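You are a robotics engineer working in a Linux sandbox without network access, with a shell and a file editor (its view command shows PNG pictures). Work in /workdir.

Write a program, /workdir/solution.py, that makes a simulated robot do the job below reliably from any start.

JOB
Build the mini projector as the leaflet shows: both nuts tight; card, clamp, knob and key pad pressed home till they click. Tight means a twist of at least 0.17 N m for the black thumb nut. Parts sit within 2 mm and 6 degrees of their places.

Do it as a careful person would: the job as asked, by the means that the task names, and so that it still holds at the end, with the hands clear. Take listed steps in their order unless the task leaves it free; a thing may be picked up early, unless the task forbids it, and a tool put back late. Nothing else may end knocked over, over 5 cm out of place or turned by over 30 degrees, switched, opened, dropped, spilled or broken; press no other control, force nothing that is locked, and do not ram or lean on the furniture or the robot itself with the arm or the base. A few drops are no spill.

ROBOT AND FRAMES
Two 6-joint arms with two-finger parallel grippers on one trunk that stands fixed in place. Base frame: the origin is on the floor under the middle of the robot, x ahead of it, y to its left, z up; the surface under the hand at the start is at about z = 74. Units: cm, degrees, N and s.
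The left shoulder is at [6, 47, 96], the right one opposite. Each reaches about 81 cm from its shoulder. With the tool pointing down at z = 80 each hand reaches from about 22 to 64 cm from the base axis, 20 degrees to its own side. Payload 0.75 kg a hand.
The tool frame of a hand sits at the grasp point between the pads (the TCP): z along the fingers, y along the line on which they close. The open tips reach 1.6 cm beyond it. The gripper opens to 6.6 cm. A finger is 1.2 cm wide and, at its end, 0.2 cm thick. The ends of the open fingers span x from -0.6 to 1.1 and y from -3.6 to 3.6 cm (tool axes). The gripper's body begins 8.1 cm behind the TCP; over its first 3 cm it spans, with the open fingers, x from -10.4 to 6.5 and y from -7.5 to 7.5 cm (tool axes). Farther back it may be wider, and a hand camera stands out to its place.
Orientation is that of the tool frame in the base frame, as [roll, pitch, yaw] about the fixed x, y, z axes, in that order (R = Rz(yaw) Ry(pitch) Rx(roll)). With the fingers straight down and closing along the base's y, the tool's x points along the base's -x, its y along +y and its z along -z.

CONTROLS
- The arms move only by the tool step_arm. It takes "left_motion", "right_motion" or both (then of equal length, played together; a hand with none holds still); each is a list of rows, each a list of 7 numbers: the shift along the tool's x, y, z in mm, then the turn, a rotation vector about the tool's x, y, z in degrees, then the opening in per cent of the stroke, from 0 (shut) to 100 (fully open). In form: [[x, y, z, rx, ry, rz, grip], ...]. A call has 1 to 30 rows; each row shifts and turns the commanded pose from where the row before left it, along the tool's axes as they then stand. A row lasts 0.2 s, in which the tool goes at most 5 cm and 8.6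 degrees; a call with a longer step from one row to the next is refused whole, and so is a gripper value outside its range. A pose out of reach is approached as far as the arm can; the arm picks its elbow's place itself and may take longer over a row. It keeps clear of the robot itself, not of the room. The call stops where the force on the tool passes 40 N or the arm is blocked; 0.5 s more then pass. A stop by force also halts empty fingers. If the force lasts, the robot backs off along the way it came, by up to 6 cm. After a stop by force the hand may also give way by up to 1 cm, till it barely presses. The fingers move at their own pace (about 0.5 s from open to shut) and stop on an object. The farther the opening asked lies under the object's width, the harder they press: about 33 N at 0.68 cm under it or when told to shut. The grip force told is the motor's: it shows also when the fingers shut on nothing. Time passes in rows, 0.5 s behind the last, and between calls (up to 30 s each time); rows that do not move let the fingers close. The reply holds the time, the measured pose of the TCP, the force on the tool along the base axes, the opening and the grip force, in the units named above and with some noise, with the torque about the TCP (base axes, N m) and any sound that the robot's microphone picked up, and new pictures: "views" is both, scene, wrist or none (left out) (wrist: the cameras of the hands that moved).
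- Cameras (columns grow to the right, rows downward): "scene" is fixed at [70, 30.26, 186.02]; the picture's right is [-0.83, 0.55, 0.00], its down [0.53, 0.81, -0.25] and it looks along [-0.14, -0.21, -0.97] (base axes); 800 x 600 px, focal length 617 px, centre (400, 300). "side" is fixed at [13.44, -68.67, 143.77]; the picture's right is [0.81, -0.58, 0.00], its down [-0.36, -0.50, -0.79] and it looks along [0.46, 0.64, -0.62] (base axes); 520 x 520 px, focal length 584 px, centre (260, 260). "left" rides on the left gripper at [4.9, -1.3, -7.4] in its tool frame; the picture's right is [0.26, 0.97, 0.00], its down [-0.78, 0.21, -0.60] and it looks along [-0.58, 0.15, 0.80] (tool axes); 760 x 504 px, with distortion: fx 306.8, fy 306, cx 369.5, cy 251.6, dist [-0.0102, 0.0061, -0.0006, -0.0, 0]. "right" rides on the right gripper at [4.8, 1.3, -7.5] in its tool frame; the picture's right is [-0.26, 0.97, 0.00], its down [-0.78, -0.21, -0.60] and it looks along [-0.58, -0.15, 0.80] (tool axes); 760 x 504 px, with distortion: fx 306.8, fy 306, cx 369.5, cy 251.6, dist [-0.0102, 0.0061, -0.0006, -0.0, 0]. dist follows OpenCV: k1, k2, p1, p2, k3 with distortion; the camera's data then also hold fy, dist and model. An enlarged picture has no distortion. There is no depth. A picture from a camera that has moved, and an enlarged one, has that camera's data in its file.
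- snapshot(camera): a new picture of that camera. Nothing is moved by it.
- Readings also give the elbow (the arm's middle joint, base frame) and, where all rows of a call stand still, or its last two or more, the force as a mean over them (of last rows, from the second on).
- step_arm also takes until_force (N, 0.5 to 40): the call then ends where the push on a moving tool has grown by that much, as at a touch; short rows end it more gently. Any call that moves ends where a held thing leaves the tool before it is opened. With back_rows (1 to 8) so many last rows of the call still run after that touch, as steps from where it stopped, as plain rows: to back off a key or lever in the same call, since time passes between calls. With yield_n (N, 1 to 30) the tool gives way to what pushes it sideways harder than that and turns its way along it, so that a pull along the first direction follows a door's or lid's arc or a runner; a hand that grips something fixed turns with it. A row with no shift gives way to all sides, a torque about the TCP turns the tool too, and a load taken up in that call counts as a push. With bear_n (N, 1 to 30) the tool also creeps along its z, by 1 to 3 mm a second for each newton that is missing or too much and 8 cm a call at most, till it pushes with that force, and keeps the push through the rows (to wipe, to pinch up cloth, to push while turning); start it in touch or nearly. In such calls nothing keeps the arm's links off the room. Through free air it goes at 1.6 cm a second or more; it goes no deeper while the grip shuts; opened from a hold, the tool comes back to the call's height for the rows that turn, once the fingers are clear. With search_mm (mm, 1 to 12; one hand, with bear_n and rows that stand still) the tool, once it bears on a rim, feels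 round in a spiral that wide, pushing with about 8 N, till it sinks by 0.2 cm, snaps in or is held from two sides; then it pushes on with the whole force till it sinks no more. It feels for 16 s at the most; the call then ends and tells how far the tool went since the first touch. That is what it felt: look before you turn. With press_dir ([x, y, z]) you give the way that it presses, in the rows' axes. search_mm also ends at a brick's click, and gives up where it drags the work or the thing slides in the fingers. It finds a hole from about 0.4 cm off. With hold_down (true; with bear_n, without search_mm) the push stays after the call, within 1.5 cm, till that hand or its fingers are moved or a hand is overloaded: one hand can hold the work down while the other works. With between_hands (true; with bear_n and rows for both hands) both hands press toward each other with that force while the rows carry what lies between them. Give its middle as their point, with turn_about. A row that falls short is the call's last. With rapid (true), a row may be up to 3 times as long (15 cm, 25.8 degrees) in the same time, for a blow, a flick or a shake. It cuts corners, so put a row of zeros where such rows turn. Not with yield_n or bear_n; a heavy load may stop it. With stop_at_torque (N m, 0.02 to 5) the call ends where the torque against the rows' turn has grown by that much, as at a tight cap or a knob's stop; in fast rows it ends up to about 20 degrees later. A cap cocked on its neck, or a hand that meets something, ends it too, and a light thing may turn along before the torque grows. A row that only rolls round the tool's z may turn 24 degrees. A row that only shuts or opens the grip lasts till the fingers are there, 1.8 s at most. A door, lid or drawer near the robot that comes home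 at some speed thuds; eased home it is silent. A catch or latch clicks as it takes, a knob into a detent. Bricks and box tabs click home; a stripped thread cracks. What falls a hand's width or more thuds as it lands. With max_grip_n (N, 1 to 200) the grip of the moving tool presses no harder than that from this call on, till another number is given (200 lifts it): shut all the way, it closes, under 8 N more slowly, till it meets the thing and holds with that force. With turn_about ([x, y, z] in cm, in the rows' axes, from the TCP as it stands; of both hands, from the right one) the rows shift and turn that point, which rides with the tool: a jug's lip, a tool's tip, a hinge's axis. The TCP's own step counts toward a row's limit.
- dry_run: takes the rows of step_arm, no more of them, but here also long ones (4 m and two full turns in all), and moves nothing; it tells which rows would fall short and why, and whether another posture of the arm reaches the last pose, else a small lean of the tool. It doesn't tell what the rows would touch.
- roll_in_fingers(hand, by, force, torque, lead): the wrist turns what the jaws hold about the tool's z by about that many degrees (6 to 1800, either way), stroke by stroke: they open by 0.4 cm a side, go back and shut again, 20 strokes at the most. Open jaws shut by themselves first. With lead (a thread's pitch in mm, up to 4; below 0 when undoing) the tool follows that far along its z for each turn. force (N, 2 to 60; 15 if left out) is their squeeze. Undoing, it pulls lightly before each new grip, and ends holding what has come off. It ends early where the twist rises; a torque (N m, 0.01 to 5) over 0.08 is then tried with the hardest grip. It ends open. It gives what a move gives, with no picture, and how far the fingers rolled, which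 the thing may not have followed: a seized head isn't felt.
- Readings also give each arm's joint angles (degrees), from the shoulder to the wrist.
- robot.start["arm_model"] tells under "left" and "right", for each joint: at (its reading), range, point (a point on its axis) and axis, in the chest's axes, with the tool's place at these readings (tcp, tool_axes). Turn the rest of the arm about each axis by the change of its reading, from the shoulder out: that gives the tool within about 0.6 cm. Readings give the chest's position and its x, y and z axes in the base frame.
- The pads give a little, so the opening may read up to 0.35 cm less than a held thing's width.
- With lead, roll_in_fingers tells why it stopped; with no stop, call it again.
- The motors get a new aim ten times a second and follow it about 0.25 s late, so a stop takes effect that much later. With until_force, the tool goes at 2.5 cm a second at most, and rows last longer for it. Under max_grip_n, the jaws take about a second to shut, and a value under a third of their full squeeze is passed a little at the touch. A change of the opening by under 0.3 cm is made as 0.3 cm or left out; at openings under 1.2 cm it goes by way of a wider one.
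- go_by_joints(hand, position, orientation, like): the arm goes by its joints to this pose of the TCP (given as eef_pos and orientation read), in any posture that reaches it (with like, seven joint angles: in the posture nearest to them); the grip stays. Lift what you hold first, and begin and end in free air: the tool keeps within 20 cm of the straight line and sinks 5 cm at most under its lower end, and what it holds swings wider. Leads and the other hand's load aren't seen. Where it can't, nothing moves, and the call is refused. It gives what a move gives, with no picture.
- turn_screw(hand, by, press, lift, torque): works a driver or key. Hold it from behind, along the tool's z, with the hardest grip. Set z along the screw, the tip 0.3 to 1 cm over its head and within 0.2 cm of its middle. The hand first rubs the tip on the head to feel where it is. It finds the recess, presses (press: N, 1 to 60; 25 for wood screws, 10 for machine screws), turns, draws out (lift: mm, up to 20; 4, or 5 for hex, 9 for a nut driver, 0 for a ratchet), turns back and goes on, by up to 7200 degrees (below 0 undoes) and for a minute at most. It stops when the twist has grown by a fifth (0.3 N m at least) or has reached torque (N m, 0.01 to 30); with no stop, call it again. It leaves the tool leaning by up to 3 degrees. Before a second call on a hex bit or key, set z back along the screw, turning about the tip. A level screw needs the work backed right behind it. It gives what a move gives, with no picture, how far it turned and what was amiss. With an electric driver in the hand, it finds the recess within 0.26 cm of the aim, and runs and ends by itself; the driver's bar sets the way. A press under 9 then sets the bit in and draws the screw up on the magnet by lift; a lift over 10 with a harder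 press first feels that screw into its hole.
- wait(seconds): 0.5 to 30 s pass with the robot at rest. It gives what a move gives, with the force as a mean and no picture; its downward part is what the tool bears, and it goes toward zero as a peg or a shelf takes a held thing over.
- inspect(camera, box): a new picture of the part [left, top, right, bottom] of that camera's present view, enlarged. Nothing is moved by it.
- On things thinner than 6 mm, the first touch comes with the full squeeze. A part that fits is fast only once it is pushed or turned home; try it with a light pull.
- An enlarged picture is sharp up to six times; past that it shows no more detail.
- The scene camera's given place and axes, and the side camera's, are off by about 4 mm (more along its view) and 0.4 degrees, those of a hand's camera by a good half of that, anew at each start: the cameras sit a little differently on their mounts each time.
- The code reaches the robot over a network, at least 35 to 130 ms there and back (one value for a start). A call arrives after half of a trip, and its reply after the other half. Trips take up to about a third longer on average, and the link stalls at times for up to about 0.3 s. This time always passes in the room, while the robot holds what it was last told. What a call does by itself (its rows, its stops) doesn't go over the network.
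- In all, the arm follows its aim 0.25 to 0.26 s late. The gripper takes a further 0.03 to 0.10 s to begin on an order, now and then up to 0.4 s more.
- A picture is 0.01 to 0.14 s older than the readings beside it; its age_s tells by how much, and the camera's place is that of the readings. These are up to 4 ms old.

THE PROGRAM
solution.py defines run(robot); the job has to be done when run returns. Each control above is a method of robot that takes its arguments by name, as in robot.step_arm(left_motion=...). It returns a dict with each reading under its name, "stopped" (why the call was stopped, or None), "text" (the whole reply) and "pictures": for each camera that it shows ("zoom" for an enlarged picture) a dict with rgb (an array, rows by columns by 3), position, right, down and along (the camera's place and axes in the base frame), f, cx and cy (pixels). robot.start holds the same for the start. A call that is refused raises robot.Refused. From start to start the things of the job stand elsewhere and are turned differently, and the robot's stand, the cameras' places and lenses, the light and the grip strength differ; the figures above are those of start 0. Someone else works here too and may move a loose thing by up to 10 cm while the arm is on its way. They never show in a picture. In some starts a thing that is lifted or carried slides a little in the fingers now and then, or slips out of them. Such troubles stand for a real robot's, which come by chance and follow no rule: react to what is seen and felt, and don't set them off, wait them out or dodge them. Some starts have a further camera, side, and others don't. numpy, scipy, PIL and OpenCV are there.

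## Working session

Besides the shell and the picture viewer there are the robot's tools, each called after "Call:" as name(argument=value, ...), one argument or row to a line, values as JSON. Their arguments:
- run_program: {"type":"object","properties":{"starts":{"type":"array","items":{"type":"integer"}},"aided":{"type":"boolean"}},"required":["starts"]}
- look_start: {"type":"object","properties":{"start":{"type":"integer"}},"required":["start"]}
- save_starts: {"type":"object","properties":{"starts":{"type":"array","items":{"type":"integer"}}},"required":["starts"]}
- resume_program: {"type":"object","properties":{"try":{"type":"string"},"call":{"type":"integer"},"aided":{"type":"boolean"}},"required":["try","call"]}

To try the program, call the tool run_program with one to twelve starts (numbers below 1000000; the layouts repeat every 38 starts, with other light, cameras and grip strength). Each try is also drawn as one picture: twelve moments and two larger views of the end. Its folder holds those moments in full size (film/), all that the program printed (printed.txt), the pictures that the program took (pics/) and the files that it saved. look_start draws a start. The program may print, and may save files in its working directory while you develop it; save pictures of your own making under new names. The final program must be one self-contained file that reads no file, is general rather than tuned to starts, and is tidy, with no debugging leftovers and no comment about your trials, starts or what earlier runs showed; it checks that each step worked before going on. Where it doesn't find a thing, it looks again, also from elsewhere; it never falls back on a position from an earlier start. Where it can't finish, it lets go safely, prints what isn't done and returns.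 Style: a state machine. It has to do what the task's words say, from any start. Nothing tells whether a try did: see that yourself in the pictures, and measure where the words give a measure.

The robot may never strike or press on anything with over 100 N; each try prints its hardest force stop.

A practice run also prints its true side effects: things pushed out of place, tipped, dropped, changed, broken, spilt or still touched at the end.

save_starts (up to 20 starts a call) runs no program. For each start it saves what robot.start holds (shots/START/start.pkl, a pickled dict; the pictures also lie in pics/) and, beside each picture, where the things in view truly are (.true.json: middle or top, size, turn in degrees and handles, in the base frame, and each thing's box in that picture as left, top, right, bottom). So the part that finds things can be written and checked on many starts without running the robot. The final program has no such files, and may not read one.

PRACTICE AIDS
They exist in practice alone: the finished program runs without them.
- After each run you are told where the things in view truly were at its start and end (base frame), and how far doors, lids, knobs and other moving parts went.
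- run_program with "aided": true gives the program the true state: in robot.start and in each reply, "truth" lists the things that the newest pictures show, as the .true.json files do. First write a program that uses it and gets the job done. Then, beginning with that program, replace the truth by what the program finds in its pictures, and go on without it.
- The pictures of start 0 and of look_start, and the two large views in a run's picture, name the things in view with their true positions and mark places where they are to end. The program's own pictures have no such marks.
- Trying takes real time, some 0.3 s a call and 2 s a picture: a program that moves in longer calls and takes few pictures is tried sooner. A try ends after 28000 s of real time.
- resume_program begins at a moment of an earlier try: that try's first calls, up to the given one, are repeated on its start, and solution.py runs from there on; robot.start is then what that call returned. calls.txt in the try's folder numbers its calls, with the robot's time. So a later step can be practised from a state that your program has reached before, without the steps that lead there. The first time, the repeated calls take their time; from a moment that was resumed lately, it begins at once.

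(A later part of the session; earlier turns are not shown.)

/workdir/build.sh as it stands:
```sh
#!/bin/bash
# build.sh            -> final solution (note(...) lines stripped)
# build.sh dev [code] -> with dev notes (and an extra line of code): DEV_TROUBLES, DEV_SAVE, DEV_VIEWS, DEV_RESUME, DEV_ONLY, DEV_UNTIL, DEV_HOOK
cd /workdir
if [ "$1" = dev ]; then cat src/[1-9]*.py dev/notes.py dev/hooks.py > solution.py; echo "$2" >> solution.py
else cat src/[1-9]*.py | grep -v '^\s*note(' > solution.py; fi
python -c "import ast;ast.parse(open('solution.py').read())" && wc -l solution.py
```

```bash
cd /workdir; cat src/55_arm.py; diff <(cat data/src_049/80_job.py) src/80_job.py | head -250
```

```text
# ---------------------------------------------------------------- arms

RUN_IN = 1.2


class Trouble(Exception):
    """A step did not work out; the state machine looks again and retries."""


class Shortfall(Trouble):
    """An arm could not reach a pose, and went as near to it as it could."""


def pose_of(reply, hand):
    T = shift(*reply[hand + "_eef_pos"])
    T[:3, :3] = Rotation.from_euler("xyz", reply[hand + "_orientation"], degrees=True).as_matrix()
    return T


def line(A, B, step=2.5):
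    """Poses from A (left out) to B, slowing toward the end."""
    distance, angle = gap(A, B)
    count = math.ceil(1.5 * max(distance / step, angle / 6.0, 0.1))
    return [blend(A, B, 1 - (1 - (i + 1) / count) ** 1.5) for i in range(count)]


class Arm:
    """Moves the true tool pose, making up for the joints' offsets, sag and friction."""

    SAG = np.array([0.0, -0.115, -0.14, -0.8, -0.8, 0.0])
    FRICTION = np.array([0.25, 0.7, 0.4, 0.12, 0.15, 0.3])
    STICKY = np.array([0.2, 0.2, 0.2, 0.06, 0.06, 0.3])
    RUN_UP = np.array([0.35, 0.4, 0.35, 0.25, 0.25, 0.6])
    STIFFNESS = np.array([2.0, 4.3, 2.1, 0.43, 1.0, 0.3])
    WRIST = np.array([0, 0, 0, 1, 1, 1])
    FLEX = spread(0.025, 0.025, 0.1, 0.06)

    def __init__(self, robot, belief, hand):
        self.robot, self.hand = robot, hand
        self.joints = Joints(belief, hand)
        self.tool = Frame(belief, self.joints, np.eye(4), self.FLEX)
        self.aim, self.grip, self.heard = None, FULL_OPENING, ""
        self.way, self.bias, self.error = np.ones(6), np.zeros(3), np.zeros(3)
        self.slant, self.height, self.up = np.zeros(6), 0.0, UP
        self.calibrated = self.parked = False
        self.adrift = True
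        self.take(robot.start)
        self.mount = inv(pose_of(robot.start, hand)) @ camera_pose(robot.start["pictures"][hand])
        self.camera = Frame(belief, self.tool, self.mount, spread(0.2, 0.25, 0.15, 0.15))

    @property
    def pose(self):
        return self.tool.pose

    @property
    def roll(self):
        return MIRROR[self.hand] * self.joints.read[5]

    def shoulder_torque(self, weight):
        """What the shoulder has to bear (N m) with this weight (N) in the hand."""
        return gravity_torques(self.hand, self.joints.read)[1] - weight * jacobian(self.hand, self.joints.read)[2, 1] / 100

    def hand_items(self):
        return [(jaws(round(self.opening, 1)), self.pose), (PALM, self.pose)]

    def link_items(self):
        frames = link_frames(self.hand, self.joints.read)
        return [(UPPER_LINK, frames[1]), (FORE_LINK, frames[2])]

    def take(self, reply):
        """Notes a reply. Returns why the call did not go as asked, if so; the commanded pose is then only roughly known."""
        self.reply, self.opening = reply, reply[self.hand + "_opening"]
        self.twist = -pose_of(reply, self.hand)[:3, 2] @ reply[self.hand + "_wrist_torque"]
        self.heard += reply["text"]
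        read = inverse(self.hand, pose_of(reply, self.hand))
        told = np.delete(reply[self.hand + "_joint angles"], 2)
        self.follow(read if np.abs(read - told).max() < 3 else told)
        halt = reply["stopped"] or ("fell short of its reach" if "out of reach" in reply["text"] else None)
        if halt:
            self.lose_aim()
        return halt

    def lose_aim(self):
        sag = self.SAG * gravity_torques(self.hand, self.joints.read)
        self.aim = forward(self.hand, self.joints.read + sag - np.clip(sag, -self.FRICTION, self.FRICTION))
        self.bias, self.adrift = np.zeros(3), True

    def follow(self, read):
        before = self.joints.pose
        self.joints.take(read)
        distance, angle = gap(before, self.joints.pose)
        keep = math.exp(-distance / 25 - angle / 60)
        self.tool.fade(keep, self.FLEX)
        self.tool.local = from_twist(keep * to_twist(self.tool.local))

    def angles(self, pose):
        """The joint readings at which the tool truly has this pose."""
        q = inverse(self.hand, pose @ inv(self.tool.local))
        if np.isnan(q).any():
            raise Trouble("a pose is out of reach")
        return q - self.joints.offsets - Joints.BENDING * gravity_torques(self.hand, q)

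    def aim_for(self, q):
        """The pose to command so that the joints, turning the way they do, come to rest at these readings."""
        return shift(*self.bias) @ forward(self.hand, q + self.SAG * gravity_torques(self.hand, q) + self.FRICTION * self.way)

    def row(self, step):
        self.aim = self.aim @ from_twist(step)
        return [*step[:3] * 10, *step[3:] / DEG, min(100.0, 100 * self.grip / FULL_OPENING)]

    def rows_to(self, aims):
        rows = []
        for target in aims:
            distance, angle = gap(self.aim, target)
            for left in range(math.ceil(max(distance / 4.8, angle / 8.3, 0.5)), 0, -1):
                rows.append(self.row(to_twist(inv(self.aim) @ target) / left))
        return rows

    def roll_rows(self, degrees, pace):
        count = math.ceil(abs(degrees) / pace)
        return [self.row(np.r_[0, 0, 0, 0, 0, degrees / count * DEG]) for _ in range(count)]

    def play(self, rows, **options):
        """Runs rows; returns why they were stopped, if they were."""
        self.parked = False
        for first in range(0, len(rows), 30):
            motion = {self.hand + "_motion": np.array(rows[first:first + 30]).tolist()}
            halt = self.take(self.robot.step_arm(**motion, **options))
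            if halt:
                return halt
        return None

    def send(self, aims, **options):
        halt = self.play(self.rows_to(aims), **options)
        if halt:
            raise (Trouble if self.reply["stopped"] else Shortfall)("the %s arm %s" % (self.hand, halt))

    def jump(self, pose):
        """Goes by the joints through free air. That makes the commanded pose known again, as it is not after a stop."""
        q, self.bias = self.angles(pose), np.zeros(3)
        aim = self.aim_for(q)
        angles = Rotation.from_matrix(aim[:3, :3]).as_euler("xyz", degrees=True)
        reply = self.robot.go_by_joints(hand=self.hand, position=aim[:3, 3].tolist(), orientation=angles.tolist(),
                                        like=np.insert(q, 2, 0).tolist())
        self.aim, self.adrift = aim, False
        self.take(reply)

    def aims_along(self, path):
        """Commands for a path of joint readings. A joint that would have to turn back only a little stays."""
        expected, aims = self.joints.read, []
        for q in path:
            moves = ((q - expected) * self.way > 0) | (np.abs(q - expected) > self.STICKY)
            self.way = np.where(moves, np.sign(q - expected), self.way)
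            expected = np.where(moves, q, expected)
            aims.append(self.aim_for(expected))
        return aims

    def glide(self, poses, **options):
        """Follows true tool poses."""
        self.send(self.aims_along([self.angles(pose) for pose in poses]), **options)

    def leaning(self, pose, force):
        """The command that keeps the tool at a pose while it bears straight down with this force."""
        q = self.angles(pose)
        torques = -force * jacobian(self.hand, q)[2] / 100
        self.way = np.where(np.abs(torques) > 0.3 * self.STIFFNESS * self.FRICTION, np.sign(torques), self.way)
        return self.aim_for(q + torques / self.STIFFNESS)

    def slanted(self, gate, height):
        return self.angles(raised(gate, height, self.up)) - np.clip(height / RUN_IN, 0, 1.4) * self.slant

    def line_up(self, gate, path, scale=1.0, up=UP):
        """Follows a path to above a gate pose and starts down toward it. Each joint gets a run-up, so that it
        keeps turning one way from here on and its friction stays the same."""
        self.up, natural = up, self.angles(gate) - self.angles(raised(gate, RUN_IN, up))
        way = np.where(np.abs(natural) > 0.06, np.sign(natural), self.way)
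        self.slant, self.height = scale * way * np.maximum(self.RUN_UP - np.abs(natural), 0), 1.5 * RUN_IN
        aims = self.aims_along([self.angles(pose) - 1.4 * self.slant for pose in path + [raised(gate, self.height, up)]])
        self.way = way
        self.creep(gate, RUN_IN, 0.8, aims)
        if np.linalg.norm(self.error) > 2.2:
            self.lose_aim()
            raise Trouble("the %s hand is not where it was sent" % self.hand)

    def creep(self, gate, height, gain=0.0, lead=(), **options):
        """Sinks to this height over the gate, and learns with this gain how far the tool falls short of its aim."""
        heights = np.linspace(self.height, height, 1 + max(2, math.ceil(abs(self.height - height) / 0.35)))[1:]
        self.height = height
        self.send([*lead] + [self.aim_for(self.slanted(gate, h)) for h in heights], **options)
        self.error = forward(self.hand, self.slanted(gate, height))[:3, 3] - forward(self.hand, self.joints.read)[:3, 3]
        note("servo", self, self.error)
        if np.linalg.norm(self.error) < (1.2 if lead else 0.7):
            self.bias = np.clip(self.bias + gain * self.error, -0.9, 0.9)

    def settle(self, pose):
        """Makes up for most of what the tool misses a pose by, but for no more than a few millimetres."""
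        error = self.angles(pose) - self.joints.read
        error *= min(0.8, 0.4 / max(1e-6, np.linalg.norm(self.miss(pose))))
        way = np.where(np.abs(error) > self.STICKY, np.sign(error), self.way)
        change = np.where(error * way > 0, error, 0) + self.FRICTION * (way - self.way)
        self.way = way
        self.send([forward(self.hand, inverse(self.hand, self.aim) + change)] * 2)
        note("servo", self, self.miss(pose))

    def rock(self, pose, force, size):
        """Bears down at a pose while the wrist circles the tips by up to size (cm) and twists them to and fro."""
        q = inverse(self.hand, self.leaning(pose, force)) - self.FRICTION * self.way * self.WRIST
        self.way, aims = self.way * (1 - self.WRIST), []
        for k, share in enumerate(np.r_[np.linspace(0.25, 1, 7), np.ones(6), 0.7, 0.4, 0]):
            swing = np.array([0, 0, 0, math.cos(k), math.sin(k), math.sin(1.4 * k)])
            reach = self.FRICTION + size / DEG / np.array([1, 1, 1, HAND_LENGTH * max(0.5, math.sin(q[4] * DEG)), HAND_LENGTH, 5.5])
            aims.append(forward(self.hand, q + share * swing * reach))
        self.send(aims)

    def miss(self, pose, point=(0, 0, TIP)):
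        """How far a point that rides on the tool is from where this tool pose would put it."""
        return apply(pose, point) - apply(self.pose, point)

    def set_grip(self, opening, **options):
        self.grip = min(max(opening, 0.0), FULL_OPENING)
        self.send([self.aim] * 2, **options)
23c23
<         self.steps, self.troubles, self.fumbles = list(LEAFLET_STEPS), 0, 0
---
>         self.steps, self.troubles, self.fumbles, self.misfits = list(LEAFLET_STEPS), 0, 0, 0
81c81,82
<         arm.glide([pose_at(min(1.0, 0.35 * t + 0.65 * t * t * (3 - 2 * t)), -best[1]) for t in eased] + [pose])
---
>         with contextlib.suppress(Shortfall):
>             arm.glide([pose_at(min(1.0, 0.35 * t + 0.65 * t * t * (3 - 2 * t)), -best[1]) for t in eased] + [pose])
97c98,99
<             arm.glide(line(arm.pose, first, 0.8) + line(first, top))
---
>             with contextlib.suppress(Shortfall):
>                 arm.glide(line(arm.pose, first, 0.8) + line(first, top))
454c456
<         """Lowers the part into its seat. If it cannot be rocked in, it is lifted and aimed anew."""
---
>         """Lowers the part into its seat. If it comes down askew or cannot be rocked in, it is lifted and aimed anew."""
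462c464
<             for height, gain in ((2.2, 0.5), (1.2, 0.4), (0.75, 0.5), (0.35, 0.4), (-0.5, 0.0)):
---
>             for height, gain in ((2.2, 0.5), (1.2, 0.4), (0.75, 0.5), (0.35, 0.4)):
464a467,469
>             if not large and attempt < 2 and np.linalg.norm(arm.error[:2]) > 0.38:
>                 continue
>             arm.creep(gate, depth - mouth - 0.5)
601c606
<         """Presses on the part's top with the shut fingertips until it clicks."""
---
>         """Presses on the part's top with the shut fingertips until it clicks: first by degrees, then with one firm push."""
603c608
<         for _ in range(2):
---
>         for forces in ((14, 20, 25, 29, 33, 37, 41), (20, 26, 46)):
615c620
<             for force in (14, 20, 25, 29, 33, 37, 41):
---
>             for force in forces:
632,634c637,639
<         """Looks at the seat, from other sides too if a picture does not tell. Two pictures that agree on another
<         pose, or one that is very clear about it, put the part there."""
<         thing, seat, merits, strays = self.thing, self.seat(), [], []
---
>         """Looks at the seat from two sides, and from more while another pose fits the pictures better.
>         If that pose stays ahead, the part is taken to be there. A nut that has run all the way down is on its stud."""
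>         thing, check = self.thing, SeatCheck(self.world, self.thing, self.seat())
636c641
<             if swing is None or self.peer(self.arm, apply(self.host.pose @ seat, thing.shape.centre), 22, swing):
---
>             if swing is None or self.peer(self.arm, apply(self.host.pose @ check.seat, thing.shape.centre), 22, swing):
639,640c644
<                 snug, loose = self.world.sits(view, thing, self.host.pose @ seat)
<                 if snug > max(0.25, loose.merit - 0.07) and not strays or (self.turned or 0) > 1400:
---
>                 if (self.turned or 0) > 1400:
642,656c646,653
<                 merits.append((snug, loose.merit))
<                 stray = inv(self.host.pose) @ loose.pose
<                 sunk = apply(stray, thing.shape.centre)[2] < apply(seat, thing.shape.centre)[2] - 0.12
<                 if loose.merit > max(0.27, snug + 0.04) and not sunk and not thing.kind.alike(stray, seat, 0.17):
<                     if any(thing.kind.alike(stray, other, 0.2) for _, other in strays):
<                         break
<                     strays.append((loose.merit, stray))
<                 elif snug > max(0.25, 0.6 * loose.merit):
<                     return True
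<         else:
<             snug, loose = np.mean(merits, 0)
<             if snug > max(0.22, 0.62 * loose):
<                 return True
<         if strays:
<             thing.attach(self.host, self.host.pose @ max(strays, key=lambda pair: pair[0])[1], spread(0.2, 0.2, 3, 3))
---
>                 check.add(view)
>                 if len(check.looks) > 1 and (check.passes(0.0175 * len(check.looks)) or check.lead > 0.2):
>                     break
>         if check.passes(0.07 + 0.02 * min(self.misfits, 3)):
>             return True
>         self.misfits += 1
>         if check.rivals and check.rivals[0].merit > 0.27:
>             thing.attach(self.host, self.host.pose @ check.rivals[0].pose, spread(0.2, 0.2, 3, 3))
669c666
<         thing.seated, self.turned, self.arm.heard = True, None, ""
---
>         thing.seated, self.turned, self.misfits, self.arm.heard = True, None, 0, ""
701c698,699
<         spots = np.array([(x, y) for x in range(24, 60, 3) for y in range(-36, 46, 3)], float)
---
>         nearest = LEDGE_FRONT + 2 + thing.centre[0] - self.corners(arm)[:, 0].min()
>         spots = np.array([(x, y) for x in np.arange(nearest, 62, 3) for y in range(-36, 46, 3)])
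702a701
>         drop = self.corners(arm)[:, 2].min() - TABLE + 0.3
704,705c703,704
<         self.travel(arm, poses[np.argmax(room - strain(arm.hand, poses))])
<         low = raised(arm.pose, self.headroom(arm) - (TRAVEL_HEIGHT - TABLE) - 0.3)
---
>         self.travel(arm, poses[np.argmax(room - strain(arm.hand, poses) - strain(arm.hand, shift(z=-drop) @ poses))])
>         low = raised(arm.pose, TABLE - self.corners(arm)[:, 2].min() - 0.3)
```

```bash
cd /workdir; export OMP_NUM_THREADS=1 OPENBLAS_NUM_THREADS=1; ./build.sh dev "DEV_TROUBLES=20; DEV_SAVE=1; DEV_VIEWS=1"; df -h /workdir | tail -1; du -sh runs
```

```text
3107 solution.py
/dev/vda        252G   30G   52G  37% /
26G	runs
```

Call:
run_program(
  starts=[237,238],
  aided=true,
)

```text
start 237: the program ran to its end; ended at 1316 s after 792 calls; force stops 0; side effects: none; picture: runs/056_start237/film.png
truly, at the start (base frame, cm): projector chassis middle [47.2, 16.1, 77.5], turned -1.0 degrees; finned lamp block middle [41.2, 27.4, 76.2], turned 118.0 degrees; reflector funnel middle [62.4, 25.0, 76.2], turned -72.0 degrees; grooved lens plate middle [53.0, 46.0, 76.8], turned -90.0 degrees; orange heat filter middle [53.0, 38.0, 76.8], turned -90.0 degrees; blue picture panel middle [53.0, 50.0, 76.8], turned -90.0 degrees; grooved lens plate middle [53.0, 34.0, 76.8], turned -90.0 degrees; green framed mirror middle [53.0, 42.0, 76.8], turned -90.0 degrees; cooling fan middle [57.7, 2.8, 76.0], turned 156.0 degrees; green main board middle [44.3, 35.0, 75.0], turned -47.0 degrees; speaker middle [30.7, 21.9, 75.1], turned 119.0 degrees; projector lens middle [29.0, -2.4, 75.8], turned 26.0 degrees; white projector cover middle [58.2, -17.7, 77.4], turned -81.0 degrees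; red driver card middle [33.0, 35.6, 75.8], turned -61.0 degrees; yellow lens clamp middle [28.6, -14.6, 74.6], turned 128.0 degrees; black thumb nut middle [39.6, -27.3, 74.6], turned -75.0 degrees
truly, at the end (base frame, cm): projector chassis middle [35.2, 6.3, 77.5], turned -148.0 degrees; finned lamp block middle [43.0, 8.4, 77.0], turned -148.0 degrees; reflector funnel middle [40.5, 6.8, 77.0], turned -148.0 degrees; grooved lens plate middle [38.5, 5.6, 77.0], turned -148.0 degrees; orange heat filter middle [37.3, 4.9, 77.0], turned -148.0 degrees; blue picture panel middle [36.1, 4.1, 77.0], turned -148.0 degrees; grooved lens plate middle [34.9, 3.4, 77.0], turned -148.0 degrees; green framed mirror middle [31.5, 1.3, 77.0], turned -103.0 degrees; cooling fan middle [39.0, 12.6, 76.8], turned -148.0 degrees; green main board middle [35.8, 10.9, 76.3], turned -148.0 degrees; speaker middle [32.2, 8.6, 75.9], turned 32.0 degrees; projector lens middle [27.8, 7.3, 77.4], turned -148.0 degrees; white projector cover middle [35.1, 6.3, 79.0], turned -148.0 degrees; red driver card middle [36.7, 10.1, 76.8], turned 31.0 degrees; yellow lens clamp middle [29.1, 5.1, 77.2], turned -148.0 degrees; black thumb nut middle [30.7, -2.3, 80.6], turned -82.0 degrees

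start 238: the program ran to its end; ended at 1508 s after 853 calls; force stops 0; side effects: none; picture: runs/056_start238/film.png
truly, at the start (base frame, cm): projector chassis middle [37.2, 12.6, 77.5], turned 173.0 degrees; finned lamp block middle [52.5, 45.0, 76.2], turned 154.0 degrees; reflector funnel middle [20.6, 45.9, 76.2], turned -20.0 degrees; grooved lens plate middle [43.0, 41.0, 76.8], turned -90.0 degrees; orange heat filter middle [43.0, 33.0, 76.8], turned -90.0 degrees; blue picture panel middle [43.0, 45.0, 76.8], turned -90.0 degrees; grooved lens plate middle [43.0, 29.0, 76.8], turned -90.0 degrees; green framed mirror middle [43.0, 37.0, 76.8], turned -90.0 degrees; cooling fan middle [33.1, 29.9, 76.0], turned 56.0 degrees; green main board middle [27.8, 46.9, 75.0], turned 45.0 degrees; speaker middle [30.8, 38.8, 75.1], turned -174.0 degrees; projector lens middle [35.3, -18.6, 75.8], turned 74.0 degrees; white projector cover middle [51.9, -22.8, 77.4], turned -67.0 degrees; red driver card middle [22.5, 26.4, 75.8], turned -89.0 degrees; yellow lens clamp middle [19.7, 6.1, 74.6], turned 85.0 degrees; black thumb nut middle [24.2, -27.5, 74.6], turned 5.0 degrees
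truly, at the end (base frame, cm): projector chassis middle [32.1, 4.8, 77.5], turned -160.0 degrees; finned lamp block middle [40.2, 5.2, 77.0], turned -160.0 degrees; reflector funnel middle [37.4, 4.2, 77.0], turned -160.0 degrees; grooved lens plate middle [35.2, 3.4, 77.0], turned -160.0 degrees; orange heat filter middle [33.9, 2.9, 77.0], turned -160.0 degrees; blue picture panel middle [32.5, 2.4, 77.0], turned -160.0 degrees; grooved lens plate middle [31.2, 1.9, 77.0], turned -160.0 degrees; green framed mirror middle [27.5, 0.6, 77.0], turned -115.0 degrees; cooling fan middle [37.2, 10.2, 76.8], turned 20.0 degrees; green main board middle [33.6, 9.1, 76.3], turned -160.0 degrees; speaker middle [29.7, 7.7, 75.9], turned 20.0 degrees; projector lens middle [25.1, 7.3, 77.4], turned -159.0 degrees; white projector cover middle [32.1, 4.8, 79.0], turned -160.0 degrees; red driver card middle [34.4, 8.2, 76.8], turned 19.0 degrees; black thumb nut middle [38.3, 12.4, 80.6], turned -50.0 degrees; black thumb nut middle [26.0, -2.7, 80.6], turned -72.0 degrees
```

```bash
cd /workdir; export OMP_NUM_THREADS=1 OPENBLAS_NUM_THREADS=1; python dev/short.py 056; cat runs/056_start238/printed.txt | tail -20; cat dev/short.py
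```

```text
237 t1305 cpu129 snaps 4 nuts ['2177/0.29', '2164/0.27'] | the projector is built | push:knob
238 t1498 cpu191 snaps 4 nuts ['2173/0.30', '2181/0.27'] | the projector is built | c89 lift: left arm held thing left tool; c107 lift: left arm held thing left tool; c372 heard: thud ; c372 carry: left arm held thing left tool; c783 carry: right arm held thing left tool
# one line per start: troubles, clicks, nut twist, end
import sys,re,glob
run=sys.argv[1]
for f in sorted(glob.glob('/workdir/runs/%s_start*/log.txt'%run),key=lambda f:int(re.findall(r'start(\d+)',f)[0])):
    s=re.findall(r'start(\d+)',f)[0]
    if len(sys.argv)>2 and s not in sys.argv[2:]: continue
    L=open(f).read().split('\n'); c=0; out=[]; strokes=[]; last=None; cur=''; st=''
    for l in L:
        m=re.match(r'([A-Z_]+) t=(\d+) cpu=(\d+) c(\d+)',l)
        if m:
            c=int(m.group(4)); t=m.group(2); cpu=m.group(3); st=m.group(1)
            if st=='VERIFY' and last: strokes.append(last); last=None
            if st=='PUSH_HOME': out.append('push:'+cur)
            if st=='SWEEP': out.append('SWEEP')
            continue
        if l.startswith('   plan'): cur=l.split()[1]
        if re.match(r'[a-z_]+: ',l): out.append('c%d '%c+re.sub(r'stopped in row.*?: |the |; the commanded.*','',l.strip())[:70])
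        m=re.match(r'   stroke ([\d.-]+) twist ([\d.-]+)',l)
        if m: last='%.0f/%s'%(float(m.group(1)),m.group(2))
        if 'thud' in l or 'pop' in l or 'crack' in l: out.append('c%d '%c+re.findall(r'heard: [a-z, ]*',l)[0])
        if 'ROCK1' in l or 'ROCK2' in l: out.append(l.split()[0]+':'+cur)
        if 'SEATED' in l and 'OFF' in l and 'card' not in l and 'nut' not in l: out.append(l.strip())
    o=[]
    for x in out:
        if o and o[-1][0]==x: o[-1][1]+=1
        else: o.append([x,1])
    print(s,'t%s cpu%s'%(t,cpu),'snaps',sum('snap' in l for l in L if 'TEXT' in l),'nuts',strokes,'|',[l for l in L if l][-1][:60],'|','; '.join(a+('*%d'%n if n>1 else '') for a,n in o))
```

```bash
cd /workdir; export OMP_NUM_THREADS=1 OPENBLAS_NUM_THREADS=1; ./build.sh; python -m pyflakes solution.py 2>&1 | head; grep -n -i -E 'note|dev_|truth|debug|start [0-9]|trial|open\(' solution.py | head -20; cp solution.py data/solution_057.py; rm -rf data/src_057; cp -r src data/src_057
```

```text
2919 solution.py
python3.13: No module named pyflakes
837:    def rate(trials, table):
838:        u = np.clip(trials @ steps_u + (cells + 0.5), 0, width - 1).astype(np.int32)
839:        v = np.clip(trials @ steps_v + (cells + 0.5), 0, width - 1).astype(np.int32)
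840:        return table.ravel().take(base + v * width + u).sum(1) - 0.004 * (trials ** 2).sum(1)
844:    trials = (rng.standard_normal((2500, 6)) * 1.25).astype(np.float32)
845:    trials[0] = 0
849:            copies = np.repeat(trials, 1000 // len(trials), 0)
850:            trials = np.vstack([trials, copies + rng.standard_normal(copies.shape) @ jitter.T]).astype(np.float32)
851:        scores = rate(trials, table)
854:            best.append((scores.max(), trials[scores.argmax()]))
855:            apart = trials - best[-1][1]
857:        trials = np.array([t for _, t in best])
1302:        """Notes a reply. Returns why the call did not go as asked, if so; the commanded pose is then only roughly known."""
1725:        """Notes that a thing lies on the table, in the rest nearest to this pose."""
1784:        """Notes that a fallen part lies as this fit has it: flat on the table, or else on what props it up."""
```

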